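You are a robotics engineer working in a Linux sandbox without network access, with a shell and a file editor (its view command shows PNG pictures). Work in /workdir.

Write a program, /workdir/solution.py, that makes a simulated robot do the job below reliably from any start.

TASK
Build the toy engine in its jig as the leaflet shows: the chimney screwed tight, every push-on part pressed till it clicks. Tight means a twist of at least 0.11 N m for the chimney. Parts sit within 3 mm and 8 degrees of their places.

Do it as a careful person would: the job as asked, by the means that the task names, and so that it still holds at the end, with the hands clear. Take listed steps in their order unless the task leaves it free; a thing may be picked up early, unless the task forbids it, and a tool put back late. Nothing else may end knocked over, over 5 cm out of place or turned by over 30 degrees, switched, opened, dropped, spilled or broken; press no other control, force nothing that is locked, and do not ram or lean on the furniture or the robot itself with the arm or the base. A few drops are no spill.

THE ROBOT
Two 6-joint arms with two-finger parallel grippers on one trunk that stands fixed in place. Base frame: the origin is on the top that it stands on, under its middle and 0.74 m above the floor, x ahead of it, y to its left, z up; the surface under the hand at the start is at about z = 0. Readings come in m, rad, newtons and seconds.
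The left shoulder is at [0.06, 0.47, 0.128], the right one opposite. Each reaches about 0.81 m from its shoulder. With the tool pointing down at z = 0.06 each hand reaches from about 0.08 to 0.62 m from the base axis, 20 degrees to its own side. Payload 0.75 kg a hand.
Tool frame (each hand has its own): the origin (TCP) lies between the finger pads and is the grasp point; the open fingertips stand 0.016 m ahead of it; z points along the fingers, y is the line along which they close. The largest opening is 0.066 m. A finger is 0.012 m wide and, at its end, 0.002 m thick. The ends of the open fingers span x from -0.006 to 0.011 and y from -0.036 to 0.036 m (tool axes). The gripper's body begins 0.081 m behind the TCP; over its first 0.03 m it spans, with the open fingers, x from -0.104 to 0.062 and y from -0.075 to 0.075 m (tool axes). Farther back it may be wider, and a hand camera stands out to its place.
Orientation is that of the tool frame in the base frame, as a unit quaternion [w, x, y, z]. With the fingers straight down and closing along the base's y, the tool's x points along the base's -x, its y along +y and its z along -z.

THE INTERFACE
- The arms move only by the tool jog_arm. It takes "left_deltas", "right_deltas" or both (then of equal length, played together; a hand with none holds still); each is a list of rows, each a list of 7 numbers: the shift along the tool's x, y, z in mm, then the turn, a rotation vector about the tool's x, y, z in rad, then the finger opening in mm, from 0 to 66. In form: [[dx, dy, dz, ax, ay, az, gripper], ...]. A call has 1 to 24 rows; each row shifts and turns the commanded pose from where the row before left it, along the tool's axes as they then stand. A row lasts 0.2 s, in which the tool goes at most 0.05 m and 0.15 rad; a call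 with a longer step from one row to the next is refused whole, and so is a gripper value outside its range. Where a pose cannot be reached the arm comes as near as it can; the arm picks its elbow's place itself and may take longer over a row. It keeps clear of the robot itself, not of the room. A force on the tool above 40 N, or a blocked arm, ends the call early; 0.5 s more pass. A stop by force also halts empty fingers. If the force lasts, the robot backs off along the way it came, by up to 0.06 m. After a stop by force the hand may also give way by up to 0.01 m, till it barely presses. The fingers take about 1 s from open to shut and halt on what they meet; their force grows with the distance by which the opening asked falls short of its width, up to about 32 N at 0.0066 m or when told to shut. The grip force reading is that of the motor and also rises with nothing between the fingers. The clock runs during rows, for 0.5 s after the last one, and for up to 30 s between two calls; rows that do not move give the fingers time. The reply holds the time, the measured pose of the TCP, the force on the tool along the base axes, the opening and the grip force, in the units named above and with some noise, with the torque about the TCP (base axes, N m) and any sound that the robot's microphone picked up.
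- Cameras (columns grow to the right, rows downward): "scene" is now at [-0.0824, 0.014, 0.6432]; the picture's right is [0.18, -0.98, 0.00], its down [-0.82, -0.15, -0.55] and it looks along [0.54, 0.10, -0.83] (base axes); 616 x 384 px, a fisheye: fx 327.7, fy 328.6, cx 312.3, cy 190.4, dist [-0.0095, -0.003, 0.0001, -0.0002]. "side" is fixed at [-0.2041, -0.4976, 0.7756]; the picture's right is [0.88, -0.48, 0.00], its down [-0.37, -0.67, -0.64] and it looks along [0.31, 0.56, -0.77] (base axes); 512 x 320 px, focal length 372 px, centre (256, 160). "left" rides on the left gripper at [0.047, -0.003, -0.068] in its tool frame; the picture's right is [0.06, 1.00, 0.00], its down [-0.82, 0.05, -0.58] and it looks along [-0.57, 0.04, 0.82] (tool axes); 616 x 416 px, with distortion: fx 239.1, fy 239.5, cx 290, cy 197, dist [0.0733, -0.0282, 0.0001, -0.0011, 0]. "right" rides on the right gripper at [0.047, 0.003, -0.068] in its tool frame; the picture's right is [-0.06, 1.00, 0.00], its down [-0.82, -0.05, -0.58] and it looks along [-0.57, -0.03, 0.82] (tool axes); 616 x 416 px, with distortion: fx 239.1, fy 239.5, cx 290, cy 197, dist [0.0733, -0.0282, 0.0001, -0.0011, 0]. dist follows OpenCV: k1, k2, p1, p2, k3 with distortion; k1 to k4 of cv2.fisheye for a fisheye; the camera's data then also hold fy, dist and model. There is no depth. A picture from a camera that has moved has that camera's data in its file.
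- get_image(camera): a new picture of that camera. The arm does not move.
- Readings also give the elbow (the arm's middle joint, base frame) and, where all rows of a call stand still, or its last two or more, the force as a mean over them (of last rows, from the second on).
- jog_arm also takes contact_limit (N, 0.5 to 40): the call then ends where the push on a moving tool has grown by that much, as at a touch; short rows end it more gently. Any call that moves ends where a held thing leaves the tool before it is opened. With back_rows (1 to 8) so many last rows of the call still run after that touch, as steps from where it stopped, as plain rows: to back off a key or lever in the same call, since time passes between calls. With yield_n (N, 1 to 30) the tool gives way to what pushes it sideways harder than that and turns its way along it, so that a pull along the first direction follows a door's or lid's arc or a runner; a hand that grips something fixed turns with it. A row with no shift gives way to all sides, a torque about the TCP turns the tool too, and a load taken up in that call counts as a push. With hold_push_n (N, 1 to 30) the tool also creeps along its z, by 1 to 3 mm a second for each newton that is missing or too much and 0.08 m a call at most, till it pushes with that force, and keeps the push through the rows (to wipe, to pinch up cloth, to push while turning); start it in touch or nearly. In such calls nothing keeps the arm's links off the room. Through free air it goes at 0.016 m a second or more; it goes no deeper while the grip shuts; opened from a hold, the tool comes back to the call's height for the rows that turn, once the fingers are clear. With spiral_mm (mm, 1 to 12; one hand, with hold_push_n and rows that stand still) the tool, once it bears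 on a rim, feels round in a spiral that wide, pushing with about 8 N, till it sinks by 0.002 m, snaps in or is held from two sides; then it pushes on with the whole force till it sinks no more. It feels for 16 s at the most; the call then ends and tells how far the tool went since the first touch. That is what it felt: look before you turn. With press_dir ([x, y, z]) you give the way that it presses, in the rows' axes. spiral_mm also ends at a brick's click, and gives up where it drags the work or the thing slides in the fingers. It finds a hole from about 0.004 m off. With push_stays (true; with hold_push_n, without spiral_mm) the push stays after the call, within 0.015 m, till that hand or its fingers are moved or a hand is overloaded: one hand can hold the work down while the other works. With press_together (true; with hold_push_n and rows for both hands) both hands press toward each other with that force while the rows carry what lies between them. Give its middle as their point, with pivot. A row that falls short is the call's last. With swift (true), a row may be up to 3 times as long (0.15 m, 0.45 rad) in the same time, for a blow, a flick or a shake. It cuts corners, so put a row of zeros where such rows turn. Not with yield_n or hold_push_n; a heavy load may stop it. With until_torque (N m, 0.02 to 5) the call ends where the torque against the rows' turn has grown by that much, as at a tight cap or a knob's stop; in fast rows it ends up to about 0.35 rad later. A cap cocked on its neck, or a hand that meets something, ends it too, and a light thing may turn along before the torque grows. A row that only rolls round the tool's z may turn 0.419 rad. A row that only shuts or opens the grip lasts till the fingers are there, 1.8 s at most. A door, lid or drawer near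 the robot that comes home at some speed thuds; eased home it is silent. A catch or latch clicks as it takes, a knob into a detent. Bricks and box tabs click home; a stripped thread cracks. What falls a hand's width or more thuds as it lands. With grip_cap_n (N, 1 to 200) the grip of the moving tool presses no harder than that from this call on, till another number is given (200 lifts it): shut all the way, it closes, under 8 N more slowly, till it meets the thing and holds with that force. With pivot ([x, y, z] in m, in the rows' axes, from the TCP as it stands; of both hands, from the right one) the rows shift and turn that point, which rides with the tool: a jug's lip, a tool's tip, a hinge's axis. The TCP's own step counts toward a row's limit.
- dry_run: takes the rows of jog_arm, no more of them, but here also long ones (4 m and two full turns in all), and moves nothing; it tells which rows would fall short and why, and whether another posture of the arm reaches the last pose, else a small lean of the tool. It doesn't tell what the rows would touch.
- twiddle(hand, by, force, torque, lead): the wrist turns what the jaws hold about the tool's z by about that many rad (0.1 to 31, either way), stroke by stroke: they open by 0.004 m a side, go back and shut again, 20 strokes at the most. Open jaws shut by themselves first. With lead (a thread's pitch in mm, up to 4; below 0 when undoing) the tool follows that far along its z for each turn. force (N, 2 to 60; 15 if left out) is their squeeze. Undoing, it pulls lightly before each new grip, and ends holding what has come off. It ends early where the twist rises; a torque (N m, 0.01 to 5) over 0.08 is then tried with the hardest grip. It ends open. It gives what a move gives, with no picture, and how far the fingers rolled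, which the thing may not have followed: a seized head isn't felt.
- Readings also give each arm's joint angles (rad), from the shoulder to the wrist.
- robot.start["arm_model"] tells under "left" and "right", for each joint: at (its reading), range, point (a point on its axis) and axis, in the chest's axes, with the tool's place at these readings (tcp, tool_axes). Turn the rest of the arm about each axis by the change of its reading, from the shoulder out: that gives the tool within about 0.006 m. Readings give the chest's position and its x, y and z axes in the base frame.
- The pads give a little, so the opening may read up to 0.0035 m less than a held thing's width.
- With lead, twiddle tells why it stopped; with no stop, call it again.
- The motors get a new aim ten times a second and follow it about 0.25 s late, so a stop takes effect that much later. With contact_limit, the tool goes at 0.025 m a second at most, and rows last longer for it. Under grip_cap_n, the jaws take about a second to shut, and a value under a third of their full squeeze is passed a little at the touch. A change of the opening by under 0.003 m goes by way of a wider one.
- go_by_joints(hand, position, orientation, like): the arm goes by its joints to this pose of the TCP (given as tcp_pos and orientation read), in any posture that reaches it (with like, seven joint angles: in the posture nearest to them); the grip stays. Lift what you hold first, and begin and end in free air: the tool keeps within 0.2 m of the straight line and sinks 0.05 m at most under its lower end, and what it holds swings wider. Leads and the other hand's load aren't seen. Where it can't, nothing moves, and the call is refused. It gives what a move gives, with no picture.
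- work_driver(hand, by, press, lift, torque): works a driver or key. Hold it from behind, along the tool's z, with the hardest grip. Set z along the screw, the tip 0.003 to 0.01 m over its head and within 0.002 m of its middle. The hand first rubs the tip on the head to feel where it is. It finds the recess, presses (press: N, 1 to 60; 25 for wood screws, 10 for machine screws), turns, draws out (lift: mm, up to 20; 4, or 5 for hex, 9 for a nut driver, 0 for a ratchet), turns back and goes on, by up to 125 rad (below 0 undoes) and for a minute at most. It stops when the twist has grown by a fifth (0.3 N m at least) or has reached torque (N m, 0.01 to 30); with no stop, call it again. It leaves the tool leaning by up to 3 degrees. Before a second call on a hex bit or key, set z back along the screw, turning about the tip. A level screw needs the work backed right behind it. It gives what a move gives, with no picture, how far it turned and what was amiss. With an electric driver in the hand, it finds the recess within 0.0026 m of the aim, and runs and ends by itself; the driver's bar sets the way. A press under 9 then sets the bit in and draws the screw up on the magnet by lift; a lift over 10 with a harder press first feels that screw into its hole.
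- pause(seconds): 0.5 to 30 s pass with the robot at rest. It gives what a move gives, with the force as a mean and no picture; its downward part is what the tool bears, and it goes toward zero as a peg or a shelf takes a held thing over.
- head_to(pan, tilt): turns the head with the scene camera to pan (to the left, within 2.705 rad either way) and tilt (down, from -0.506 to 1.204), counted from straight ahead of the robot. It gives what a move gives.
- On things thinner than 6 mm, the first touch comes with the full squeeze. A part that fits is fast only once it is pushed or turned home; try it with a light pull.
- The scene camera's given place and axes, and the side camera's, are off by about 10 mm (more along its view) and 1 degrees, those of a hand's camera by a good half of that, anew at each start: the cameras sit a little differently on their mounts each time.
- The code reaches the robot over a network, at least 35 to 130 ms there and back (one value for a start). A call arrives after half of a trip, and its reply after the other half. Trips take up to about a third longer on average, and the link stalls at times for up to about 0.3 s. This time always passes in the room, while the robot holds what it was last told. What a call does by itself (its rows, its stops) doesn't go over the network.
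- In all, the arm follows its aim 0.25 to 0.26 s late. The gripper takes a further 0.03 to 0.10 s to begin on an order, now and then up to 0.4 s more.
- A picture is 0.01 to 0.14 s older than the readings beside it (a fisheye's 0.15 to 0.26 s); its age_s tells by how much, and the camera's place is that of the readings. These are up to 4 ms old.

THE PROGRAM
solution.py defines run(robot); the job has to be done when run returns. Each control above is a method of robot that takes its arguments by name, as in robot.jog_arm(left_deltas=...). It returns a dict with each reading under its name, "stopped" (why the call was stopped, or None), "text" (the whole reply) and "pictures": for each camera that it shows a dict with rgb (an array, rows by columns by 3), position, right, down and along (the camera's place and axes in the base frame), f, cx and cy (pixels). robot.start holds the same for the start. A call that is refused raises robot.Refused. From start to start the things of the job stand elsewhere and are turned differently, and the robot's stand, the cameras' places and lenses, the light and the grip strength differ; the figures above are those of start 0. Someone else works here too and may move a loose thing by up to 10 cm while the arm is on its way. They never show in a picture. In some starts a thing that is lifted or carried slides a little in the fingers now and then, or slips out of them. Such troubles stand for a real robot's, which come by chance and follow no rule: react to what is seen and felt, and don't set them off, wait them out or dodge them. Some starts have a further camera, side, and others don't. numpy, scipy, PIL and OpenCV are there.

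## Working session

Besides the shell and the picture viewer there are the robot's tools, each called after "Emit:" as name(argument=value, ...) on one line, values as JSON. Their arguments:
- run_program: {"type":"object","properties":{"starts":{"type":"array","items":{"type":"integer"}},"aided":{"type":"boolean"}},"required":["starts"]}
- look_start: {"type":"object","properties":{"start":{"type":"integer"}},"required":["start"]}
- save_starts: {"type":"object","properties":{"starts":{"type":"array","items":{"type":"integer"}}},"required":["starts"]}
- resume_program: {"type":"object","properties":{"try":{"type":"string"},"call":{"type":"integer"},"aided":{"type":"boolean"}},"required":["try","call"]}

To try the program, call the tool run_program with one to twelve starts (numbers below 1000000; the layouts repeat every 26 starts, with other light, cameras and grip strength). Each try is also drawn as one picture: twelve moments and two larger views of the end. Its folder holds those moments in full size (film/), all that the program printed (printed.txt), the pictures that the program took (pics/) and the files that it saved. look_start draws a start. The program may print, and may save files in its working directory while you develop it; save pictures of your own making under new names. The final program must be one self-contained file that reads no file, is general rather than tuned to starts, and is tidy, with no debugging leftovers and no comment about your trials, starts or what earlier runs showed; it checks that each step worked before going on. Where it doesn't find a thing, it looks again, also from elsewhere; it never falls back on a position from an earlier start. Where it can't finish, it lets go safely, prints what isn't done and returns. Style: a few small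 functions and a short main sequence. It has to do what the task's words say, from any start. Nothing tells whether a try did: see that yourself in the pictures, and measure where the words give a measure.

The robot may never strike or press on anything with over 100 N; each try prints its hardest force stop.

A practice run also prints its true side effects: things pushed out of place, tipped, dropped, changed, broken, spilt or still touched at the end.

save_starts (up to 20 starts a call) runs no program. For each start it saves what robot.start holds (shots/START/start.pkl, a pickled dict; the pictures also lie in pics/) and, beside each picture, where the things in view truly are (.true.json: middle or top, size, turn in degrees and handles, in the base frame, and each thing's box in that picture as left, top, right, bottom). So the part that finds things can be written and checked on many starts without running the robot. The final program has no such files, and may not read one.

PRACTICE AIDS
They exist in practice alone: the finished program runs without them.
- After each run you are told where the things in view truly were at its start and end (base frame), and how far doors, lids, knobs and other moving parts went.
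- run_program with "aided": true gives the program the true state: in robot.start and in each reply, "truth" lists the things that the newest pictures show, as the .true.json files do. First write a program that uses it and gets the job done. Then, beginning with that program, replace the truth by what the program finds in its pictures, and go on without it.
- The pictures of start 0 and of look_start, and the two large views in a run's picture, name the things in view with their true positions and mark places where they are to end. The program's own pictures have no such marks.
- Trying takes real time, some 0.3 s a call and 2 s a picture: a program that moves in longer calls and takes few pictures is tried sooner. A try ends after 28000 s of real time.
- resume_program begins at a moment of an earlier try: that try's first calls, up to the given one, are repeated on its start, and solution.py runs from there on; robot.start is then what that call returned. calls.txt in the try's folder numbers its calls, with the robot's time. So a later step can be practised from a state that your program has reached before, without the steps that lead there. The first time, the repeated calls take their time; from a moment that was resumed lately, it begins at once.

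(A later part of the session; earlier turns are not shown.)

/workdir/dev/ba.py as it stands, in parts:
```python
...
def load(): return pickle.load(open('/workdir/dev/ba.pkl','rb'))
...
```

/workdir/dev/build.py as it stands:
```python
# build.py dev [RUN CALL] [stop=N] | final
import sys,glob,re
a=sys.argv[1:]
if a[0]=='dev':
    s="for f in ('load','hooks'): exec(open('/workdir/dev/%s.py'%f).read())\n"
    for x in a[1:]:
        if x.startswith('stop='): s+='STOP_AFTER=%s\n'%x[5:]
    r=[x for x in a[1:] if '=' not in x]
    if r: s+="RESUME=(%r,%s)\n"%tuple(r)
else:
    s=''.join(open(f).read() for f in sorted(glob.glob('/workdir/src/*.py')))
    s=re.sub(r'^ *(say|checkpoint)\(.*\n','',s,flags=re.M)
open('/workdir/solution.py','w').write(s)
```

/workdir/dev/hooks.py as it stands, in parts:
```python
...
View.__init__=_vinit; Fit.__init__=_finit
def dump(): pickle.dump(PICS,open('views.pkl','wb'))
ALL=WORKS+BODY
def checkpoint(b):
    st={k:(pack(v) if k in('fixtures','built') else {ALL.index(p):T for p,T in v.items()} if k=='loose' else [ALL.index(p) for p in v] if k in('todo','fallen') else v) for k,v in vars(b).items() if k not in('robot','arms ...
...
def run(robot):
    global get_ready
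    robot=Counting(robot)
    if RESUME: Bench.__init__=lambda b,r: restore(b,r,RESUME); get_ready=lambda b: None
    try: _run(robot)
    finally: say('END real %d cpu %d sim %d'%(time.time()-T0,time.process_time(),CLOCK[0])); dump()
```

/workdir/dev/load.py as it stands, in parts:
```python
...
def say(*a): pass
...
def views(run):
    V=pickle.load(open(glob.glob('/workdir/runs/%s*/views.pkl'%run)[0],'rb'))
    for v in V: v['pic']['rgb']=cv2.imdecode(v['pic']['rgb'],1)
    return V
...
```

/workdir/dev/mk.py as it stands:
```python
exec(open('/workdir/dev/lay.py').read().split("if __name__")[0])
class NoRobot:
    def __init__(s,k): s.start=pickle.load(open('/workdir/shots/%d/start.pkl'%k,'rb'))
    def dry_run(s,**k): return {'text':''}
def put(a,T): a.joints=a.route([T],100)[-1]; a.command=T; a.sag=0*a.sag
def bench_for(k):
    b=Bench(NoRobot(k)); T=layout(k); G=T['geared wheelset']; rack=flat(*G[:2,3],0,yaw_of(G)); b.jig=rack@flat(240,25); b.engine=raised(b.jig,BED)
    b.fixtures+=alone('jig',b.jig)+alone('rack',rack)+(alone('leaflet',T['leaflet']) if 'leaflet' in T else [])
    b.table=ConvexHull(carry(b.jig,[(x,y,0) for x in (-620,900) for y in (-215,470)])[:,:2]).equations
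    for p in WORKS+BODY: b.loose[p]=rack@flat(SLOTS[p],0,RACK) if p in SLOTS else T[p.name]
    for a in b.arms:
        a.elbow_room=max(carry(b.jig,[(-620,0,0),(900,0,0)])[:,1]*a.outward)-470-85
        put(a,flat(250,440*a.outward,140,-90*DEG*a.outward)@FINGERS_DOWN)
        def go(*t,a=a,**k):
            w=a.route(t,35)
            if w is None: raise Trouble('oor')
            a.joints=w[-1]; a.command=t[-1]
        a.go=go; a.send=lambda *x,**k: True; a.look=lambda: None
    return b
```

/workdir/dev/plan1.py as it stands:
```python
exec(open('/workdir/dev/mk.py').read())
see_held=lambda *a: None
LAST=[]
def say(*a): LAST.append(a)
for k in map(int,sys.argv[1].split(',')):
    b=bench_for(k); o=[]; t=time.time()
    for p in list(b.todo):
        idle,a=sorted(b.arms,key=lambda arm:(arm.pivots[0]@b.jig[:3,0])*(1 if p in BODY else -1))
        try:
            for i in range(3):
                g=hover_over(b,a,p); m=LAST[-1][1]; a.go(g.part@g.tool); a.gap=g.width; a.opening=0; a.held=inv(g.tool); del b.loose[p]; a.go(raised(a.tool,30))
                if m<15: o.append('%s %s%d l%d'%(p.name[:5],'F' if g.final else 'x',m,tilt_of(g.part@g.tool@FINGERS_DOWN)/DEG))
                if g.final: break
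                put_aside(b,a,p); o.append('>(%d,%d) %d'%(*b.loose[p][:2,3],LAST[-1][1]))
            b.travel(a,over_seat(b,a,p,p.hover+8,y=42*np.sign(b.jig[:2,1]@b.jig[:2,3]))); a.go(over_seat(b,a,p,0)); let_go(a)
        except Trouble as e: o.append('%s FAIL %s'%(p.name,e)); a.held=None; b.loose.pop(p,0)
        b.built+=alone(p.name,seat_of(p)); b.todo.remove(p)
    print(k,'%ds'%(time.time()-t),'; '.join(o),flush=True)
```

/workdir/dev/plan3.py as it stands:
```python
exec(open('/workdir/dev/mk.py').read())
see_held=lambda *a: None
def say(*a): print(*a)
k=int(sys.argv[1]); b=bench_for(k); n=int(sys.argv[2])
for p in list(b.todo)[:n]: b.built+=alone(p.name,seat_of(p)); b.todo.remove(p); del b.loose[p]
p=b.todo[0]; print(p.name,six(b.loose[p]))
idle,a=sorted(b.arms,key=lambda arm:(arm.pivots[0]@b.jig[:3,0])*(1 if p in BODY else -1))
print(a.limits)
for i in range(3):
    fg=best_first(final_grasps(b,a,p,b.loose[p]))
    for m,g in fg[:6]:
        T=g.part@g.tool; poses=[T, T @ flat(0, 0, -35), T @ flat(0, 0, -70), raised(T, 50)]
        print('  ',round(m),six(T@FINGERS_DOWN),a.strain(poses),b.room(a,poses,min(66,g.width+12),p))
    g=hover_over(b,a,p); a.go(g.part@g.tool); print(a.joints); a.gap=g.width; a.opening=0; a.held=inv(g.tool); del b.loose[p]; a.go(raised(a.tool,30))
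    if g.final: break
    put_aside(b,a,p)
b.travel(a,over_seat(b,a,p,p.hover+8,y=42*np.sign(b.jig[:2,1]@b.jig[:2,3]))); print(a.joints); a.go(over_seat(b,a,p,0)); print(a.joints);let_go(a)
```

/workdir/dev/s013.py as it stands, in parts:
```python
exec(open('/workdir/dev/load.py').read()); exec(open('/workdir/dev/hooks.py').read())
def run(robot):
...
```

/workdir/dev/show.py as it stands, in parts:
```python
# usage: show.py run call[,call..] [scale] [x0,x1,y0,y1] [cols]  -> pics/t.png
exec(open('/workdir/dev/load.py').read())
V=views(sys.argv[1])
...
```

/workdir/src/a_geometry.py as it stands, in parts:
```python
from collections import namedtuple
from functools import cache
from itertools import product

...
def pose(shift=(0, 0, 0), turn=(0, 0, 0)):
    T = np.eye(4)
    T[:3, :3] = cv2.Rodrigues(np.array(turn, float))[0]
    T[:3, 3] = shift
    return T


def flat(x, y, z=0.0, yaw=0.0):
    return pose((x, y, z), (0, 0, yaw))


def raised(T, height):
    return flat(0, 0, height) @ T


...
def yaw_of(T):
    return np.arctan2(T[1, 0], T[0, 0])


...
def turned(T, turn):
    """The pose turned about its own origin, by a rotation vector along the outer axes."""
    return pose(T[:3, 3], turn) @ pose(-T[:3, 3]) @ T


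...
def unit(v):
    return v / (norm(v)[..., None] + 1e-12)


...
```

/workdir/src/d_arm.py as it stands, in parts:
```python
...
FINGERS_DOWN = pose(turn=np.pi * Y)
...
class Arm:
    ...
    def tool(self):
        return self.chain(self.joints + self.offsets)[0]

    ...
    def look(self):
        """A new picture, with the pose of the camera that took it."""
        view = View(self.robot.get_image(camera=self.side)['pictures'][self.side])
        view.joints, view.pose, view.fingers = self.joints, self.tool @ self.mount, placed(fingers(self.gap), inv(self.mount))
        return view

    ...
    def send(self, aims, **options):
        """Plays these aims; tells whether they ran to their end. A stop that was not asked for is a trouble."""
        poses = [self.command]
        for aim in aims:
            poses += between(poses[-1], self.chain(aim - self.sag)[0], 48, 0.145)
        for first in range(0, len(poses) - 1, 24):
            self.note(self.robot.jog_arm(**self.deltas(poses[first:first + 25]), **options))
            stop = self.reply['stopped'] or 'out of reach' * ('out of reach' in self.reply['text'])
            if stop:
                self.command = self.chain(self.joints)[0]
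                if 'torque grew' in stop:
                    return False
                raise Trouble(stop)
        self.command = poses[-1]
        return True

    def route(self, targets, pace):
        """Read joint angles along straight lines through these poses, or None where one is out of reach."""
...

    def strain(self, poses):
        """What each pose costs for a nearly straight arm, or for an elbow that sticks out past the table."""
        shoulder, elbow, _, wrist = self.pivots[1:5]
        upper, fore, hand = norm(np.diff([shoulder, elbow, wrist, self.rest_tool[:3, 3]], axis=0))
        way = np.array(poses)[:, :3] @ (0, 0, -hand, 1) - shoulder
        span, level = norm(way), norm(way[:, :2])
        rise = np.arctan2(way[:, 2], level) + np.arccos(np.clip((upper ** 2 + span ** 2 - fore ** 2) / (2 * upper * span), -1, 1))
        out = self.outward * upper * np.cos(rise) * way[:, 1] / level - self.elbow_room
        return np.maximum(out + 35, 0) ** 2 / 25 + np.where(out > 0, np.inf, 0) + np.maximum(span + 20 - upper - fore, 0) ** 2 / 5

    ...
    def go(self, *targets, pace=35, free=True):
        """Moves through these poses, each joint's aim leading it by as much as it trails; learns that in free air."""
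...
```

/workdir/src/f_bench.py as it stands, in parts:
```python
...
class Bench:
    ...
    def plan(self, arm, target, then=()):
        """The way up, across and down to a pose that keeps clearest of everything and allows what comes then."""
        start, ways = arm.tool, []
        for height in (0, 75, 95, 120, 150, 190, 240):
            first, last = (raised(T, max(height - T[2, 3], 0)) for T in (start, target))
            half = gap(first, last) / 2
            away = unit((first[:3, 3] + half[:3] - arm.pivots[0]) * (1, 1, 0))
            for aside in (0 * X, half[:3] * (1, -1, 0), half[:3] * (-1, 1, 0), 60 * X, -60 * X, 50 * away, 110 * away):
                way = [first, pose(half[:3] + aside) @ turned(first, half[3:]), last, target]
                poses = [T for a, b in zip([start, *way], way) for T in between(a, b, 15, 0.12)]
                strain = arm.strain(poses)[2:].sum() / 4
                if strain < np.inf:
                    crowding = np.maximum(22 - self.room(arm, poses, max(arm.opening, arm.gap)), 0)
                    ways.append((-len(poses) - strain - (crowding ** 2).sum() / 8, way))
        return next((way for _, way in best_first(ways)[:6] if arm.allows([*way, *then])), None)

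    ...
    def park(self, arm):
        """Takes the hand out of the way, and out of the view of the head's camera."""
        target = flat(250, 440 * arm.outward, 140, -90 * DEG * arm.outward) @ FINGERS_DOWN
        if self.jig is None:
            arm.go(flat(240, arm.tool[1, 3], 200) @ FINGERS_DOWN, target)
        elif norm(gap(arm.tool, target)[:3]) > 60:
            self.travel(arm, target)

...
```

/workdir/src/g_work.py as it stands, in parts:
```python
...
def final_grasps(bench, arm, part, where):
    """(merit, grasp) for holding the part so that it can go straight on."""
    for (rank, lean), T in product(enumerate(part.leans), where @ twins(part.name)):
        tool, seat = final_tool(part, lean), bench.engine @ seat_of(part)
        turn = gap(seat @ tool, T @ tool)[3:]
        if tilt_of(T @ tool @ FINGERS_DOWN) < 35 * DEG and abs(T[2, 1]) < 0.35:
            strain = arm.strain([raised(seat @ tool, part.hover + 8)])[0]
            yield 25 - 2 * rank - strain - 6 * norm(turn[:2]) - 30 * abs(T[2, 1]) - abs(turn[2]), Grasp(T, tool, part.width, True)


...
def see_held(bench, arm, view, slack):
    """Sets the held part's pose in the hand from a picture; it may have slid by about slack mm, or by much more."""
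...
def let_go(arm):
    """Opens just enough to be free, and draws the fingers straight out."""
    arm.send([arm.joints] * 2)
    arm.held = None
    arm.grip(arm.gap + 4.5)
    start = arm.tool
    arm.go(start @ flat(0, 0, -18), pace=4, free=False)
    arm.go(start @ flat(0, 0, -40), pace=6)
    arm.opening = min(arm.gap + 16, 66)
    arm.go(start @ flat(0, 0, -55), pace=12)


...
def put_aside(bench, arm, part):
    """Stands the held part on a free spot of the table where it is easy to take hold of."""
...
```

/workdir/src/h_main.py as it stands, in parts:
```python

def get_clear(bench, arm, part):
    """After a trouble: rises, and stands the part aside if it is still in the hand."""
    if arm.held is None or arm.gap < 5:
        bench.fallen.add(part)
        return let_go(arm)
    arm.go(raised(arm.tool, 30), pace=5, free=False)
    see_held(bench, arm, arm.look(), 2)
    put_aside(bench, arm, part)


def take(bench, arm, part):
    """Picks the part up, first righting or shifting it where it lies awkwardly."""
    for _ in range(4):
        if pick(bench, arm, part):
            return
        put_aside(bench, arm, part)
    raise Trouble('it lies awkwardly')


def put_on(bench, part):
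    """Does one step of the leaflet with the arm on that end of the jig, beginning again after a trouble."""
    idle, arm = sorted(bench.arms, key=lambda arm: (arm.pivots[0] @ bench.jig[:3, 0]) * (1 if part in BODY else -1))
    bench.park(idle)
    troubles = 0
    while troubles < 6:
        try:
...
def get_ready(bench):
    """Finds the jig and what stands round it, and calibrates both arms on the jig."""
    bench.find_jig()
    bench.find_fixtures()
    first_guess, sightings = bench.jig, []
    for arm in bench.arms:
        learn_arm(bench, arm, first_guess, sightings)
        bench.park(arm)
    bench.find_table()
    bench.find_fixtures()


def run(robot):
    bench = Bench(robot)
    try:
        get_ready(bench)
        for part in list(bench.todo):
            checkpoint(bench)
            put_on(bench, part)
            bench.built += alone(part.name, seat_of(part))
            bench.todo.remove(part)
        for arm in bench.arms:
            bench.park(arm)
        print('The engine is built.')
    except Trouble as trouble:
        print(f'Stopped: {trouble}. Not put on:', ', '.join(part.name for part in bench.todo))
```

```bash
cd /workdir && python - <<'EOF'
p='src/d_arm.py'; s=open(p).read()
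s=s.replace('''    def strain(self, poses):''','''    def heading(self, T):
        """The tool's turn about the upright, counted so that the wrist does not pass its stop."""
        swing = np.arctan2(*(T[:3, 3] - self.pivots[0])[1::-1])
        return swing + (yaw_of(T @ FINGERS_DOWN) - swing + np.pi) % (2 * np.pi) - np.pi

    def strain(self, poses):''')
open(p,'w').write(s)
p='src/f_bench.py'; s=open(p).read()
s=s.replace('''        start, ways = arm.tool, []
''','''        start, ways = arm.tool, []
        long_way = np.pi * Z * (abs(arm.heading(target) - arm.heading(start)) > np.pi)
''')
s=s.replace("pose(half[:3] + aside) @ turned(first, half[3:]), last","pose(half[:3] + aside) @ turned(turned(first, half[3:]), long_way), last")
open(p,'w').write(s)
p='src/g_work.py'; s=open(p).read()
s=s.replace("draws the fingers straight out","draws the fingers straight up")
s=s.replace("start @ flat(0, 0, -18)","raised(start, 18)").replace("start @ flat(0, 0, -40)","raised(start, 40)").replace("start @ flat(0, 0, -55)","raised(start, 55)")
s=s.replace("raised(seat @ tool, part.hover + 8)","raised(seat @ tool, max(part.hover + 8, 55))")
open(p,'w').write(s)
p='dev/hooks.py'; s=open(p).read()
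s=s.replace("def dump(): pickle.dump(PICS,open('views.pkl','wb'))","def dump():\n    with open('views.pkl','ab') as f: pickle.dump(PICS,f)\n    PICS.clear()")
s=s.replace("say('END real %d cpu %d sim %d'%(time.time()-T0,time.process_time(),CLOCK[0]))","say('END real %d cpu %d sim %d mem %d'%(time.time()-T0,time.process_time(),CLOCK[0],__import__('resource').getrusage(0).ru_maxrss/1000))")
open(p,'w').write(s)
p='dev/load.py'; s=open(p).read()
s=s.replace("    V=pickle.load(open(glob.glob('/workdir/runs/%s*/views.pkl'%run)[0],'rb'))\n","    V=[]; f=open(glob.glob('/workdir/runs/%s*/views.pkl'%run)[0],'rb')\n    while f.peek(1): V+=pickle.load(f)\n")
open(p,'w').write(s)
EOF
(python dev/plan1.py 24,1,8,9,11,12,13 > /tmp/a.txt &  python dev/plan1.py 6,14,15,19,21,23,25 > /tmp/b.txt; wait); cat /tmp/a.txt /tmp/b.txt
```

```text
24 38s chass F6 l0; cell x-5 l29; >(175,250) 7
1 34s 
8 32s 
9 31s 
11 35s headl F4 l19
12 30s 
13 34s chass F12 l0
6 46s headl x-2 l14; >(135,-230) 7; headl x0 l0; >(135,-230) 7
14 34s 
15 33s 
19 33s 
21 38s headl x0 l0; >(195,-260) 7
23 32s 
25 30s 
```

```bash
cd /workdir && sed -i 's/^print(a.limits)$//' dev/plan3.py && sed -i 's/a.go(g.part@g.tool); print(a.joints)/a.go(g.part@g.tool); print(a.joints,a.heading(a.tool))/' dev/plan3.py && python dev/plan3.py 6 11
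```

```text
headlamp [ 140. -267.    0.    0.    0.  -66.]
   25 [ 142.16 -271.85   20.16   19.87  -12.9   112.66] [0. 0. 0. 0.] [-0.89  0.24 24.19 13.83]
grasp -2.9999999999999996 False 15.0 [ -0.25  -0.5   20.3    0.   -15.     0.  ] [array([ 250., -440.,  140.]), array([ 191., -345.,  114.]), array([ 132., -250.,   88.]), array([ 132., -250.,   88.])]
[ 1.34 -0.03  2.41 -0.19  0.98  2.61] -1.1519173063287858
spot 7.62756070466249 [ 135. -230.    0.    0.    0.  -90.] True
   25 [ 135.   -235.31   20.16   15.69  -15.69   89.  ] [0. 0. 0. 0.] [11.53 20.66 24.94 30.  ]
grasp 25.0 True 14 [  5.31   0.    20.16  31.26   0.   177.27] None
grasp 0.0 False 12.0 [  0.4  -2.3  19.   -0.   -0.  -90. ] [array([ 134., -230.,   76.]), array([ 134., -230.,   83.]), array([ 133., -230.,   89.]), array([ 133., -230.,   89.])]
[ 1.28 -0.07  2.43 -0.    0.78 -1.87] 3.141592653588636
spot 7.976654762796497 [ 135. -230.    0.    0.    0.  -90.] True
   25 [ 135.   -235.31   20.16   15.69  -15.69   89.  ] [0. 0. 0. 0.] [11.53 20.66 24.94 30.  ]
grasp 25.0 True 14 [  5.31   0.    20.16  31.26   0.   177.27] [array([ 133., -230.,   75.]), array([ 134., -245.,   80.]), array([ 135., -259.,   86.]), array([ 135., -259.,   86.])]
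[ 1.15 -0.25  2.67  0.35  0.42 -0.72] 1.5707963267948957
way [array([ 135., -235.,  120.]), array([ 187., -102.,  120.]), array([207., -64., 120.]), array([207., -64., 112.])]
[ 1.16  0.12  1.87  0.18  0.85 -0.51]
[ 1.27  0.13  1.99  0.16  0.69 -0.41]
```

```bash
cd /workdir && python - <<'EOF'
p='src/f_bench.py'; s=open(p).read()
old=s[s.index("        start, ways = arm.tool, []\n"):s.index("                poses = [T for a, b in zip([start")]
new='''        start, ways = arm.tool, []
        spin = (arm.heading(target) - arm.heading(start)) / 2 * Z
        for height in (0, 75, 95, 120, 150, 190, 240):
            first, last = (raised(T, max(height - T[2, 3], 0)) for T in (start, target))
            half = gap(turned(first, spin), turned(last, -spin)) / 2
            middle = pose(half[:3]) @ turned(turned(first, spin), half[3:])
            away = unit((middle[:3, 3] - arm.pivots[0]) * (1, 1, 0))
            for aside in (0 * X, half[:3] * (1, -1, 0), half[:3] * (-1, 1, 0), 60 * X, -60 * X, 50 * away, 110 * away):
                way = [first, pose(aside) @ middle, last, target]
'''
s=s.replace(old,new)
open(p,'w').write(s)
EOF
python dev/plan3.py 6 11; grep -n "TROUBLE\|>>" runs/033_start4/log.txt | head -40
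```

```text
headlamp [ 140. -267.    0.    0.    0.  -66.]
   25 [ 142.16 -271.85   20.16   19.87  -12.9   112.66] [0. 0. 0. 0.] [-0.89  0.24 24.19 13.83]
grasp -2.9999999999999996 False 15.0 [ -0.25  -0.5   20.3    0.   -15.     0.  ] [array([ 250., -440.,  140.]), array([ 191., -345.,  114.]), array([ 132., -250.,   88.]), array([ 132., -250.,   88.])]
[ 1.34 -0.03  2.41 -0.19  0.98  2.61] -1.1519173063287855
spot 7.627560704662494 [ 135. -230.    0.    0.    0.  -90.] True
   25 [ 135.   -235.31   20.16   15.69  -15.69   89.  ] [0. 0. 0. 0.] [11.53 20.66 24.94 30.  ]
grasp 25.0 True 14 [  5.31   0.    20.16  31.26   0.   177.27] [array([ 134., -230.,   76.]), array([ 135., -245.,   81.]), array([ 135., -259.,   86.]), array([ 135., -259.,   86.])]
[ 1.15 -0.25  2.67  0.35  0.42 -0.72] 1.5707963267948957
way [array([ 135., -235.,  120.]), array([ 187., -102.,  120.]), array([207., -64., 120.]), array([207., -64., 112.])]
[ 1.16  0.12  1.87  0.18  0.85 -0.51]
[ 1.27  0.13  1.99  0.16  0.69 -0.41]
58:[83]  >> jog_arm ["left hand out of reach, approached as far as the arm can: row 1 (row 1: the arm would meet the robot's body; short by 0.008 m and 0.017 rad "]
59:[83] TROUBLE chassis out of reach
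67:[85] TROUBLE chassis there is no free spot for it
75:[87] TROUBLE chassis there is no free spot for it
76:[88]  >> jog_arm ['the left upper arm leant on something, up to 42 N', 'hardest press of base, trunk or arm so far: 42 N', 'stopped in row 8 (left hand : the arm was blocked (upper arm on something outside ; the commanded pose is now the measured one']
77:[88] TROUBLE chassis stopped in row 8 (left hand : the arm was blocked (upper arm on something outside ; the commanded pose is now the measured one
78:[89]  >> jog_arm ['the left upper arm leant on something, up to 47 N', 'hardest press of base, trunk or arm so far: 47 N', 'stopped in row 8 (left hand : the arm was blocked (upper arm on something outside ; the commanded pose is now the measured one']
79:[89] TROUBLE chassis stopped in row 8 (left hand : the arm was blocked (upper arm on something outside ; the commanded pose is now the measured one
80:[90]  >> jog_arm ['the left upper arm leant on something, up to 48 N', 'hardest press of base, trunk or arm so far: 48 N', 'stopped in row 8 (left hand : the arm was blocked (upper arm on something outside ; the commanded pose is now the measured one']
81:[90] TROUBLE chassis stopped in row 8 (left hand : the arm was blocked (upper arm on something outside ; the commanded pose is now the measured one
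```

```bash
cd /workdir && grep -h -B6 -A32 "left the tool" runs/033_start0/log.txt | cut -c1-260 | head -80; grep -h -B8 -A12 "left the tool" runs/033_start[145]/log.txt | cut -c1-260 | head -60
```

```text
[290] near [( 0.11 ,  [ 1.7 , -2.23, -6.06]  , ( 0.04 ,  [-61.98, 33.32, 101.73]  , ( 0.03 ,  [-52.29, 48.16, 33.76]  ]
[290] see weight 0.67 140 [-0.13 0.2 -0.04 -0. 0.01 -0.06]
[293] see weight 0.42 182 [ 0.47 -0.19 0.29 0.02 0.02 -0.37]
[298] gripped 21.0 [ 0.1 0.34 -0.58]
[299] held [ 0.43 ,  0.43 ] [ 0.24 0.17 0.1 -0.02 0.24 0.01]
[301] way [ [245., 270., 120.] ,  [225., 110., 120.] ,  [205., -50., 120.] ,  [205., -50., 94.] ]
[302]  >> jog_arm ['stopped in row 7 (left hand : the held thing left the tool; the commanded pose is now the measured one']
[302] TROUBLE weight stopped in row 7 (left hand : the held thing left the tool; the commanded pose is now the measured one
[308] way [ [234., 177., 170.] ,  [292., 303., 215.] ,  [230., 430., 260.] ,  [230., 430., 260.] ]
[311] anchor 0.63 [-0.71 2.13 -3.07 -0.33 -0.24 0.22]
[311] survey footplate 0.45 [ 29.6 -180.24 -93.33]
[311] survey boiler 0.26 [ 114.11 -176.69 -94.24]
[311] survey cab 0.29 [ 78.8 -319.31 -102.97]
[311] survey roof 0.78 [ 294.77 -169.43 -91.34]
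[311] survey bunker 0.35 [ 375.75 -179.91 -68.43]
[311] survey chimney 0.39 [248.29 -85.73 -19.37]
[311] survey weight 0.32 [ 225.34 255.42 -105.45]
[311] survey cell 0.17 [ 155.74 374.97 -121.3 ]
[311] survey dome 0.6 [ 270.99 -222.19 -29.56]
[311] survey headlamp 0.34 [ 168.02 -305.25 -51.98]
[312] grasp 15.0 [ 2.3 0. 29. 0. 180. 0. ] [ [231., 434., 261.] ,  [288., 344., 182.] ,  [225., 253., 104.] ,  [225., 253., 104.] ]
[314] near [( 0.27 ,  [ 1.94, -4.3 , -2.92]  , ( 0.25 ,  [ 1.31, -4.38, 87.56]  , ( 0.13 ,  [ 1.34, -2.62, 85.78]  ]
[314] see weight 0.64 116 [-0.77 -0.39 -0.06 0. -0.01 0.59]
[318] see weight 0.44 182 [ 0.64 0.38 0.23 0.01 0.02 -0.37]
[321] gripped 21.0 [-0.19 -0.25 0.01]
[322] held [ 0.47 ,  0.47 ] [-0.53 0.19 0.3 -0.02 0.27 0.02]
[324] way [ [219., 253., 120.] ,  [212., 101., 120.] ,  [205., -50., 120.] ,  [205., -50., 95.] ]
[327] held [ 0.51 ,  0.51 ] [-0.3 0.01 0.62 0.03 -0.05 -0.01]
[327] engine 0.45 697 [0.11 0.17 0.43] [ 0.16 0.39 0.83 0.03 -0.02 -0.03]
[331] held [ 0.5 ,  0.51 ] [-0.05 0.01 0.08 0.04 0.05 -0.01]
[331] engine 0.51 671 [0.1 0.15 0.38] [ 0.43 0.17 0.15 0.18 -0.08 0.04]
[336] held [ 0.54 ,  0.51 ] [-0.09 0.05 -0. 0.07 0.06 -0.02]
[336] engine 0.5 636 [0.09 0.14 0.3 ] [-0.07 0.26 -0.33 0.15 0.03 -0.01]
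[339] entry [-0.41 0.52 9.51 0.2 0. 0.43]
[340] down 8.5 [-0.18 0.17 9.75 0.04 -0.02 0.02]
[341] down 6 [-0.18 0.17 9.65 0.04 -0.02 0.02]
[342] push 4 [-1.13 -0.17 8.86 0.04 0.31 0.01] [-0.76, 5.31, 0.24]
[343] push 8 [-0.8 -0.86 5.28 0.04 0.48 0.03] [0.2, 0.97, 1.24]
[344] push 12 [-1.03 -0.71 0.61 -0.03 0.56 0.07] [0.53, -0.32, 5.67]
[346] held [ 0.69 ] [-0.05 0.02 0.07 0.05 0.04 -0.04]
[60] survey headlamp 0.47 [ 135.58 -251.07 -47.97]
[61] grasp 15.0 [ 2.3 0. 20. 0. 180. 0. ] [ [228., 439., 259.] ,  [194., 340., 177.] ,  [ 40., 242., 95.] ,  [ 40., 242., 95.] ]
[63] near [( 0.34 ,  [ 3.35, -0.25, 0.13]  , ( 0.12 ,  [47.28, -0.17, 0.11]  , ( 0.11 ,  [-40.17, -0.32, 0.11]  ]
[63] see chassis 0.79 700 [-0.14 -0.01 0.47 -0.02 -0.09 -0. ]
[66] see chassis 0.76 700 [ 0.09 -0.38 0.36 -0.03 -0.12 -0.13]
[69] gripped 39.7 [-0.52 0.51 -0.54]
[70] held [ 0.69 ] [-0.35 0.28 0.05 -0.09 0.05 0.23]
[72] way [ [ 39., 238., 90.] ,  [121., 128., 90.] ,  [203., 18., 90.] ,  [203., 18., 74.] ]
[73]  >> jog_arm ['stopped in row 10 (left hand : the held thing left the tool; the commanded pose is now the measured one']
[73] TROUBLE chassis stopped in row 10 (left hand : the held thing left the tool; the commanded pose is now the measured one
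[79] way [ [148., 86., 150.] ,  [249., 258., 205.] ,  [230., 430., 260.] ,  [230., 430., 260.] ]
[82] anchor 0.67 [ 7.2 7.75 4.44 -0.54 1.02 0.18]
[82] survey footplate 0.46 [ 47.29 -242.28 -96.54]
[82] survey boiler 0.24 [ 136.25 -154.1 -100.31]
[82] survey cab 0.33 [ 204.87 -302.62 -108.39]
[82] survey roof 0.73 [ 362.82 -164.14 -80.17]
[82] survey bunker 0.23 [ 333.12 -237.2 -123.81]
[82] survey chimney 0.33 [312.94 -63.92 29.87]
[82] survey motor 0.36 [ 254.78 106.96 -105.34]
[82] survey weight 0.16 [ 223.9 245.14 -140.74]
[82] survey cell 0.31 [208.91 331.79 -81.41]
[82] survey dome 0.64 [ 263.65 -111.6 -0.77]
```

```bash
cd /workdir && python - <<'EOF'
p='src/a_geometry.py'; s=open(p).read()
s=s.replace("from collections import namedtuple\n","from collections import namedtuple\nfrom contextlib import suppress\n")
open(p,'w').write(s)
p='src/d_arm.py'; s=open(p).read()
s=s.replace('''                if 'torque grew' in stop:
                    return False
''','''                if 'grew' in stop:
                    return False
                if 'left the tool' in stop:
                    self.held = None
''')
open(p,'w').write(s)
p='src/h_main.py'; s=open(p).read()
old=s[s.index("def get_clear"):s.index("def take(")]
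new='''def get_clear(bench, arm, part):
    """After a trouble: rises, and stands the part aside if it is still in the hand."""
    if arm.held is None or arm.gap < 5:
        bench.fallen.add(part)
        return let_go(arm)
    arm.go(raised(arm.tool, 30), pace=5, free=False)
    with suppress(Trouble):
        see_held(bench, arm, arm.look(), 2)
    put_aside(bench, arm, part)


def clear_away(bench, arm):
    """Sets down what the hand still holds, on a free spot or else where it is, and parks the hand."""
    if arm.held is not None:
        with suppress(Trouble):
            get_clear(bench, arm, bench.todo[0])
    if arm.held is not None:
        with suppress(Trouble):
            arm.send(arm.route([raised(arm.tool, 18 - arm.tool[2, 3])], 4) or [], contact_limit=6)
            let_go(arm)
    with suppress(Trouble):
        bench.park(arm)


'''
s=s.replace(old,new)
old=s[s.index("        for arm in bench.arms:\n            bench.park(arm)\n        print('The engine"):]
new='''        print('The engine is built.')
    except Trouble as trouble:
        print(f'Stopped: {trouble}. Not put on:', ', '.join(part.name for part in bench.todo))
    for arm in bench.arms:
        clear_away(bench, arm)
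'''
s=s.replace(old,new)
open(p,'w').write(s)
EOF
grep -h "grew" runs/033_start0/log.txt | head -2 | cut -c1-200; python dev/build.py dev; cat solution.py; python -c "exec(open('dev/load.py').read())"
```

```text
[626]  >> jog_arm ['stopped in row 17 (right hand : the torque grew by the amount asked; the commanded pose is now the measured one']
for f in ('load','hooks'): exec(open('/workdir/dev/%s.py'%f).read())
```

Emit:
run_program(starts=[27,28,29,30,31,32,33,34,35,36,37,50])

```text
start 27: the simulator could not run this start; take another

start 28: the simulator could not run this start; take another

start 29: the simulator could not run this start; take another

start 30: the simulator could not run this start; take another

start 31: the simulator could not run this start; take another

start 32: the program ran to its end; ended at 473 s after 335 calls; force stops 0; side effects: none; picture: runs/034_start32/film.png
truly, at the start (base frame, m): engine chassis middle [0.008, 0.172, 0.012], turned -78.0 degrees; geared wheelset middle [0.14, 0.26, 0.026], turned -90.0 degrees; plain wheelset middle [0.14, 0.312, 0.026], turned -90.0 degrees; plain wheelset middle [0.14, 0.208, 0.026], turned -90.0 degrees; engine motor middle [0.313, 0.154, 0.008], turned -96.0 degrees; ballast weight middle [0.308, 0.256, 0.011], turned -70.0 degrees; green boiler middle [0.163, -0.185, 0.025], turned -75.0 degrees; green cell middle [0.229, 0.375, 0.007], turned -51.0 degrees; red footplate middle [0.049, -0.148, 0.035], turned -109.0 degrees; chimney middle [0.234, -0.155, 0.015], turned -78.0 degrees; yellow dome middle [0.324, -0.107, 0.009], turned -52.0 degrees; headlamp middle [0.14, -0.267, 0.009], turned -66.0 degrees; blue cab middle [0.125, -0.323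, 0.022], turned -62.0 degrees; cab roof middle [0.306, -0.204, 0.007], turned -50.0 degrees; coal bunker middle [0.285, -0.3, 0.012], turned -118.0 degrees; engine leaflet middle [0.482, 0.011, 0.133], turned -89.0 degrees
truly, at the end (base frame, m): engine chassis middle [0.164, 0.027, 0.034], turned -90.0 degrees; geared wheelset middle [0.163, 0.061, 0.03], turned -90.0 degrees; plain wheelset middle [0.163, 0.017, 0.03], turned -90.0 degrees; plain wheelset middle [0.165, -0.027, 0.03], turned -90.0 degrees; engine motor middle [0.164, 0.077, 0.038], turned -90.0 degrees; ballast weight middle [0.308, 0.256, 0.011], turned -70.0 degrees; green boiler middle [0.163, -0.185, 0.025], turned -75.0 degrees; green cell middle [0.229, 0.375, 0.007], turned -51.0 degrees; red footplate middle [0.049, -0.148, 0.035], turned -109.0 degrees; chimney middle [0.234, -0.155, 0.015], turned -78.0 degrees; yellow dome middle [0.324, -0.107, 0.009], turned -52.0 degrees; headlamp middle [0.14, -0.267, 0.009], turned -66.0 degrees; blue cab middle [0.125, -0.323, 0.022], turned -62.0 degrees; cab roof middle [0.306, -0.204, 0.007], turned -50.0 degrees; coal bunker middle [0.285, -0.3, 0.012], turned -118.0 degrees; small parts carton middle [0.545, 0.48, 0.065], turned -84.0 degrees
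weight: it has been moved
weight: it has been moved
weight: it has been moved
weight: it has been moved
weight: it has been moved
weight: it has been moved
Stopped: the weight could not be put on. Not put on: weight, cell, footplate, boiler, chimney, dome, headlamp, bunker, cab, roof

start 33: the simulator could not run this start; take another

start 34: the simulator could not run this start; take another

start 35: the simulator could not run this start; take another

start 36: the simulator could not run this start; take another

start 37: the simulator could not run this start; take another

start 50: the program ran to its end; ended at 40 s after 22 calls; force stops 0; side effects: none; picture: runs/034_start50/film.png
truly, at the start (base frame, m): engine chassis middle [0.011, 0.179, 0.012], turned -94.0 degrees; geared wheelset middle [0.09, 0.21, 0.026], turned -90.0 degrees; plain wheelset middle [0.09, 0.262, 0.026], turned -90.0 degrees; plain wheelset middle [0.09, 0.158, 0.026], turned -90.0 degrees; engine motor middle [0.252, 0.009, 0.008], turned -93.0 degrees; ballast weight middle [0.273, 0.162, 0.011], turned -88.0 degrees; green boiler middle [0.017, -0.124, 0.025], turned -79.0 degrees; green cell middle [0.113, 0.334, 0.007], turned -72.0 degrees; red footplate middle [-0.003, -0.288, 0.035], turned -104.0 degrees; chimney middle [0.269, -0.156, 0.015], turned -93.0 degrees; yellow dome middle [0.131, -0.228, 0.009], turned -87.0 degrees; headlamp middle [0.151, -0.285, 0.009], turned -90.0 degrees; blue cab middle [0.206, -0.377, 0.022], turned -105.0 degrees; cab roof middle [0.265, -0.262, 0.007], turned -65.0 degrees; coal bunker middle [0.279, -0.336, 0.012], turned -127.0 degrees; engine leaflet middle [0.421, 0.035, 0.133], turned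 -89.0 degrees
truly, at the end (base frame, m): engine chassis middle [0.011, 0.179, 0.012], turned -94.0 degrees; geared wheelset middle [0.09, 0.21, 0.026], turned -90.0 degrees; plain wheelset middle [0.09, 0.262, 0.026], turned -90.0 degrees; plain wheelset middle [0.09, 0.158, 0.026], turned -90.0 degrees; engine motor middle [0.252, 0.009, 0.008], turned -93.0 degrees; ballast weight middle [0.273, 0.162, 0.011], turned -88.0 degrees; green boiler middle [0.017, -0.124, 0.025], turned -79.0 degrees; green cell middle [0.113, 0.334, 0.007], turned -72.0 degrees; red footplate middle [-0.003, -0.288, 0.035], turned -104.0 degrees; chimney middle [0.269, -0.156, 0.015], turned -93.0 degrees; yellow dome middle [0.131, -0.228, 0.009], turned -87.0 degrees; headlamp middle [0.151, -0.285, 0.009], turned -90.0 degrees; blue cab middle [0.206, -0.377, 0.022], turned -105.0 degrees; cab roof middle [0.265, -0.262, 0.007], turned -65.0 degrees; coal bunker middle [0.279, -0.336, 0.012], turned -127.0 degrees; small parts carton middle [0.495, 0.43, 0.065], turned -84.0 degrees
Stopped: the left hand does not see the jig well enough. Not put on: chassis, geared wheelset, wheelset, wheelset, motor, weight, cell, footplate, boiler, chimney, dome, headlamp, bunker, cab, roof
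```

```bash
cd /workdir; ls -d runs/034*; for d in runs/034*; do echo $d $(ls $d | tr '\n' ' ' | cut -c1-150); tail -n 2 $d/log.txt 2>/dev/null | cut -c1-200; done; free -m; df -h /workdir | tail -1; dmesg 2>/dev/null | tail -5; cat /sys/fs/cgroup/memory.events /sys/fs/cgroup/memory.max /sys/fs/cgroup/memory.peak 2>/dev/null
```

```text
runs/034_start27
runs/034_start28
runs/034_start29
runs/034_start30
runs/034_start31
runs/034_start32
runs/034_start33
runs/034_start34
runs/034_start35
runs/034_start36
runs/034_start37
runs/034_start50
runs/034_start27 ck_137.pkl ck_176.pkl ck_217.pkl ck_253.pkl ck_347.pkl ck_391.pkl ck_430.pkl ck_60.pkl ck_98.pkl log.txt pics printed.txt solution.py views.pkl
[450] survey dome 0.64 [ 263.75 -112.23 0. 0. 0. -86.92]
[450] survey headlamp 0.43 [ 134.35 -250.19 0. -0. -0. -136.61]
runs/034_start28 ck_102.pkl ck_145.pkl ck_186.pkl ck_227.pkl ck_263.pkl ck_310.pkl ck_352.pkl ck_390.pkl ck_434.pkl ck_63.pkl log.txt pics printed.txt solution.py view
[441] see chimney 0.0 133 [-0.01 -0. 0. 0. -0. -0. ]
[441] TROUBLE chimney it has been moved [ 219.33 -137.64 53.39 124.89 -129.44 -0.01] 32.3
runs/034_start29 ck_135.pkl ck_171.pkl ck_209.pkl ck_243.pkl ck_284.pkl ck_324.pkl ck_382.pkl ck_430.pkl ck_63.pkl ck_98.pkl log.txt pics printed.txt solution.py views
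[471] stroke 0 True 18.4 [ 1.62 -0.64 -0.54] 0.03
[478] stroke 1 True 18.2 [ 0.03 -1.03 -1.31] 0.0
runs/034_start30 ck_109.pkl ck_63.pkl log.txt pics printed.txt solution.py views.pkl
[167] survey dome 0.65 [ 222.09 -172.25 0. 0. 0. -38.43]
[167] survey headlamp 0.45 [ 107.33 -164. 0. 0. 0. -75.46]
runs/034_start31 ck_101.pkl ck_139.pkl ck_185.pkl ck_222.pkl ck_256.pkl ck_312.pkl ck_347.pkl ck_391.pkl ck_432.pkl ck_63.pkl log.txt pics printed.txt solution.py view
[443] held [ 0.8 ] [-0. 0.02 0.72 -0.08 -0.19 -0. ]
[444] way [ [325., -58., 75.] ,  [268., -48., 113.] ,  [210., -37., 151.] ,  [210., -37., 151.] ]
runs/034_start32 calls.txt ck_101.pkl ck_141.pkl ck_186.pkl ck_229.pkl ck_266.pkl ck_63.pkl film film.png log.txt pics printed.txt solution.py views.pkl
[334] way [ [308., 254., 75.] ,  [279., 347., 108.] ,  [250., 440., 140.] ,  [250., 440., 140.] ]
[335] END real 668 cpu 102 sim 473 mem 262
runs/034_start33 ck_101.pkl ck_141.pkl ck_183.pkl ck_224.pkl ck_264.pkl ck_308.pkl ck_351.pkl ck_405.pkl ck_448.pkl ck_63.pkl log.txt pics printed.txt solution.py view
[475] relaxed [ 0.16 0.28 4.79 0.07 -0.32 -0.04] False
[481] stroke 0 True 18.9 [ 0.98 -0.94 0.36] 0.0
runs/034_start34 ck_135.pkl ck_176.pkl ck_212.pkl ck_247.pkl ck_296.pkl ck_335.pkl ck_374.pkl ck_415.pkl ck_63.pkl ck_98.pkl log.txt pics printed.txt solution.py views
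[434] held [ 0.8 ] [ 0.05 0. 0.03 -0.01 -0.08 -0. ]
[434] engine 0.74 211 [0.18 0.22 0.36] [ 0.33 0.51 -0.3 0.1 -0.05 -0. ]
runs/034_start35 ck_102.pkl ck_141.pkl ck_186.pkl ck_230.pkl ck_265.pkl ck_309.pkl ck_351.pkl ck_388.pkl ck_434.pkl ck_63.pkl log.txt pics printed.txt solution.py view
[460] down 8.5 [ 0.15 -0.25 8.93 0.2 0.11 -0.03]
[461] down 6 [-0.24 -0.09 6.23 0.19 0.11 -0.01]
runs/034_start36 ck_107.pkl ck_150.pkl ck_195.pkl ck_235.pkl ck_275.pkl ck_335.pkl ck_374.pkl ck_434.pkl ck_63.pkl log.txt pics printed.txt solution.py views.pkl
[464] down 27 [ 0.83 -0.62 27.8 0.01 0.13 -0. ]
[465] down 20 [ 0.91 -0.98 19.88 0.09 0.05 0.18]
runs/034_start37 ck_100.pkl ck_140.pkl ck_179.pkl ck_217.pkl ck_253.pkl ck_330.pkl ck_370.pkl ck_407.pkl ck_446.pkl ck_63.pkl log.txt pics printed.txt solution.py view
[478] engine 0.72 213 [0.17 0.19 0.35] [-0.37 0.26 0.31 0.08 0.09 -0.09]
[478] relaxed [ 0.13 0.16 4.72 -0.38 -0.25 -0.12] False
runs/034_start50 calls.txt film film.png log.txt pics printed.txt solution.py views.pkl
[21] way [ [156., 8., 116.] ,  [263., 224., 128.] ,  [250., 440., 140.] ,  [250., 440., 140.] ]
[22] END real 66 cpu 12 sim 40 mem 256
               total        used        free      shared  buff/cache   available
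Mem:            3991         270        3817          13          55        3721
Swap:              0           0           0
/dev/vda        252G  3.4G   78G   5% /
```

```bash
cd /workdir && cat runs/034_start50/log.txt | cut -c1-220; grep -A60 "CHECKPOINT before weight" runs/034_start32/log.txt | cut -c1-220
```

```text
[4] large 0.52 [110.7 -47.07 0. 0. 0. -89.56]
[4] arrow [0.24 0.04]
[6] anchor 0.73 [ 2.94 2.27 0.67 0.2 -0.25 0.07]
[6] large 0.69 [418.58 19.29 0. 0. 0. -87.61]
[8] anchor 0.73 [ 2.99 2.24 0.73 0.2 -0.25 0.08]
[8] large 0.33 [ 84.53 191.63 0. 0. 0. -89.91]
[11] jig (250, -30, 8, 0  0.86
[14] jig (280, 0, 25, 0  0.85
[17] jig (220, 0, -18, 0  0.87
[20] jig (220, 0, 0, 18  0.89
[20] learnt [113.63 -31.53 0.02 0.07 -0. -89.64] [ 0.01 -0.67 -0.01 0.17 0.21 -1.52] [ 0.88 -0.65 -7.04 -0.24 -0.22 0.34]
[21] way [ [156., 8., 116.] ,  [263., 224., 128.] ,  [250., 440., 140.] ,  [250., 440., 140.] ]
[22] END real 66 cpu 12 sim 40 mem 256
[266] CHECKPOINT before weight real 560 cpu 81 sim 374
[267] grasp 24.28 True 22 [ 2.3 0. 29. 0. -0. 0. ] [ [163., 85., 108.] ,  [235., 168., 103.] ,  [308., 252., 99.] ,  [308., 252., 99.] ]
[269] near 0.17 [( 0.19 ,  [ -1., 2., 0., 0., 0., -20.]  , ( 0.18 ,  [ -1., 2., 0., 0., 0., 162.]  ]
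[269] see weight 0.53 148 [-0.08 -0.04 0.08 0. 0.01 0.11]
[270] grasp 24.62 True 22 [ 2.3 0. 29. 0. -0. 0. ] [ [312., 254., 102.] ,  [310., 254., 101.] ,  [308., 254., 99.] ,  [308., 254., 99.] ]
[272] near 0.13 [( 0.15 ,  [ 0., 0., -0., -0., 0., 180.]  , ( 0.13 ,  [ 1., 0., -0., 0., -0., -6.]  ]
[272] see weight 0.49 162 [ 0.01 0. 0.05 0. 0.01 -0.02]
[275] see weight 0.31 183 [ 0.12 -0.57 -0.24 -0. 0.01 -0.07]
[275] TROUBLE weight it has been moved [ 307.89 253.16 46.22 -102.35 -147.82 0.02] 33.5
[281] grasp 24.63 True 22 [ 2.3 0. 29. 0. -0. 0. ] [ [308., 253., 101.] ,  [308., 253., 100.] ,  [308., 253., 99.] ,  [308., 253., 99.] ]
[283] near 0.14 [( 0.16 ,  [ 0., 0., 0., 0., 0., -180.]  , ( 0.15 ,  [ 0., 1., 0., 0., -0., -5.]  ]
[283] see weight 0.49 161 [-0.39 0.23 -0.24 0.58 1.15 0.08]
[288] see weight 0.34 183 [ 0.08 -0.42 -0.38 -0.2 0.48 -0.19]
[288] TROUBLE weight it has been moved [ 308.57 252.79 45.59 -101.17 -148.19 -2.15] 33.4
[294] grasp 24.26 True 22 [ 2.3 0. 29. 0. -0. 0. ] [ [309., 253., 100.] ,  [309., 252., 99.] ,  [308., 251., 98.] ,  [308., 251., 98.] ]
[296] near 0.16 [( 0.18 ,  [ 0., 0., 1., -3., 1., 180.]  , ( 0.14 ,  [ 0., 0., 1., -0., -2., -7.]  ]
[296] see weight 0.49 164 [-0.65 0.08 -0.03 0.23 1.71 0.19]
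[300] see weight 0.34 183 [ 0.37 -0.3 -0.52 0.01 0.32 -0.04]
[300] TROUBLE weight it has been moved [ 308.46 253.58 44.91 -101.18 -147.5 -1.77] 33.3
[306] grasp 24.29 True 22 [ 2.3 0. 29. 0. -0. 0. ] [ [308., 253., 100.] ,  [309., 252., 99.] ,  [309., 251., 98.] ,  [309., 251., 98.] ]
[308] near 0.19 [( 0.2 ,  [ 0., 1., 1., -3., 0., 178.]  , ( 0.18 ,  [ 1., 1., 1., -0., -2., -6.]  ]
[308] see weight 0.58 140 [-0.31 -0.06 -0.44 -0.12 1.26 -0.34]
[311] see weight 0.32 183 [ 0.03 -0.93 -0.24 -0.39 0.82 0.71]
[311] TROUBLE weight it has been moved [ 309.57 253.85 45.72 -104.69 -144.91 -0.49] 33.6
[317] grasp 24.18 True 22 [ 2.3 0. 29. 0. -0. 0. ] [ [310., 253., 101.] ,  [310., 252., 100.] ,  [310., 251., 98.] ,  [310., 251., 98.] ]
[319] near 0.19 [( 0.21 ,  [ 0., 0., 1., 3., 1., -178.]  , ( 0.19 ,  [ 0., 1., 1., 1., -2., -3.]  ]
[319] see weight 0.61 131 [-0.46 0. 0.03 0.03 1.19 0.14]
[322] see weight 0.34 183 [ 0.22 -0.25 -0.54 0.32 0.98 -0.23]
[322] TROUBLE weight it has been moved [ 308.58 252.67 46.01 -100.97 -147.64 -1.23] 33.4
[328] grasp 24.22 True 22 [ 2.3 0. 29. 0. -0. 0. ] [ [310., 253., 100.] ,  [309., 252., 99.] ,  [309., 250., 98.] ,  [309., 250., 98.] ]
[330] near 0.18 [( 0.2 ,  [ 0., 0., 1., 3., -1., -180.]  , ( 0.16 ,  [ 1., 0., 1., -0., -2., -8.]  ]
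[330] see weight 0.58 142 [-0.5 0.15 -0.05 0.36 1.25 0.07]
[333] see weight 0.34 183 [ 0.02 -0.45 -0. 0.26 0.78 -0.01]
[333] TROUBLE weight it has been moved [ 307.57 254.17 45.61 -101.37 -147.79 -1.42] 33.5
[334] way [ [308., 254., 75.] ,  [279., 347., 108.] ,  [250., 440., 140.] ,  [250., 440., 140.] ]
[335] END real 668 cpu 102 sim 473 mem 262
```

```bash
cd /workdir && for d in runs/034*; do echo $d $(stat -c %y $d/log.txt | cut -c12-19) $(grep CHECKPOINT $d/log.txt | tail -1) $(du -sm $d | cut -f1)MB; cat $d/printed.txt | tail -3 | cut -c1-150; done; ps aux --sort=-rss | head -5 | cut -c1-200; uptime
```

```text
runs/034_start27 22:42:36 [430] CHECKPOINT before boiler real 831 cpu 109 sim 610 63MB
boiler: stopped in row 6 (right hand): the held thing left the tool; the commanded pose is now the measured one
runs/034_start28 22:42:13 [434] CHECKPOINT before chimney real 921 cpu 118 sim 641 68MB
chimney: it has been moved
runs/034_start29 22:42:11 [430] CHECKPOINT before chimney real 855 cpu 112 sim 601 71MB
runs/034_start30 22:42:20 [109] CHECKPOINT before geared wheelset real 332 cpu 55 sim 165 28MB
geared wheelset: it is not where it seemed to be
runs/034_start31 22:42:19 [432] CHECKPOINT before chimney real 875 cpu 115 sim 617 68MB
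runs/034_start32 22:36:56 [266] CHECKPOINT before weight real 560 cpu 81 sim 374 57MB
weight: it has been moved
weight: it has been moved
Stopped: the weight could not be put on. Not put on: weight, cell, footplate, boiler, chimney, dome, headlamp, bunker, cab, roof
runs/034_start33 22:42:02 [448] CHECKPOINT before chimney real 880 cpu 112 sim 632 72MB
runs/034_start34 22:42:14 [415] CHECKPOINT before chimney real 853 cpu 113 sim 608 68MB
weight: it has been moved
runs/034_start35 22:42:25 [434] CHECKPOINT before chimney real 866 cpu 117 sim 634 68MB
runs/034_start36 22:42:18 [434] CHECKPOINT before boiler real 834 cpu 107 sim 609 65MB
runs/034_start37 22:42:03 [446] CHECKPOINT before chimney real 892 cpu 130 sim 633 74MB
weight: it has been moved
weight: it has been moved
weight: it has been moved
runs/034_start50 22:27:40 11MB
Stopped: the left hand does not see the jig well enough. Not put on: chassis, geared wheelset, wheelset, wheelset, motor, weight, cell, footplate, boi
USER       PID %CPU %MEM    VSZ   RSS TTY      STAT START   TIME COMMAND
root         1  0.4  0.3  68416 13280 ?        S<Ll 17:11   1:29 /process_api --firecracker-init --addr 0.0.0.0:2024 --max-ws-buffer-size 32768 --block-local-connections --log-vsock-port 5002 --contro
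agent      447  0.0  0.1   6096  5048 ?        Ss   17:11   0:01 bash /dev/fd/3
agent     6316  0.0  0.1   7112  4204 ?        R    22:51   0:00 ps aux --sort=-rss
 22:51:36 up  5:39,  0 users,  load average: 0.00, 0.68, 1.74
```

```bash
cd /workdir && for d in runs/034*; do echo == $d; grep "TROUBLE\|>>" $d/log.txt | grep -v "snap\|torque grew" | cut -c1-170 | head -12; done
```

```text
== runs/034_start27
[441]  >> jog_arm ['stopped in row 6 (right hand : the held thing left the tool; the commanded pose is now the measured one']
[441] TROUBLE boiler stopped in row 6 (right hand : the held thing left the tool; the commanded pose is now the measured one [ 131.88 -169.44 59.58 -116.29 136.77 0.42] 0
== runs/034_start28
[441] TROUBLE chimney it has been moved [ 219.33 -137.64 53.39 124.89 -129.44 -0.01] 32.3
== runs/034_start29
== runs/034_start30
[141] TROUBLE geared wheelset it is not where it seemed to be [289.58 204.22 81.97 -53.18 126.53 21.46] 21.9
== runs/034_start31
== runs/034_start32
[275] TROUBLE weight it has been moved [ 307.89 253.16 46.22 -102.35 -147.82 0.02] 33.5
[288] TROUBLE weight it has been moved [ 308.57 252.79 45.59 -101.17 -148.19 -2.15] 33.4
[300] TROUBLE weight it has been moved [ 308.46 253.58 44.91 -101.18 -147.5 -1.77] 33.3
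[311] TROUBLE weight it has been moved [ 309.57 253.85 45.72 -104.69 -144.91 -0.49] 33.6
[322] TROUBLE weight it has been moved [ 308.58 252.67 46.01 -100.97 -147.64 -1.23] 33.4
[333] TROUBLE weight it has been moved [ 307.57 254.17 45.61 -101.37 -147.79 -1.42] 33.5
== runs/034_start33
== runs/034_start34
[256] TROUBLE weight it has been moved [300.53 148.09 46.58 112.89 140.1 0.27] 33.9
== runs/034_start35
== runs/034_start36
== runs/034_start37
[261] TROUBLE weight it has been moved [ 306.62 258.36 45.98 -114.62 -137.81 0. ] 33.6
[276] TROUBLE weight it has been moved [ 307.04 258.66 45.09 -114.94 -138. 0.36] 33.4
[287] TROUBLE weight it has been moved [306.84 258.08 45.51 114.71 138.36 0.9 ] 33.5
== runs/034_start50
```

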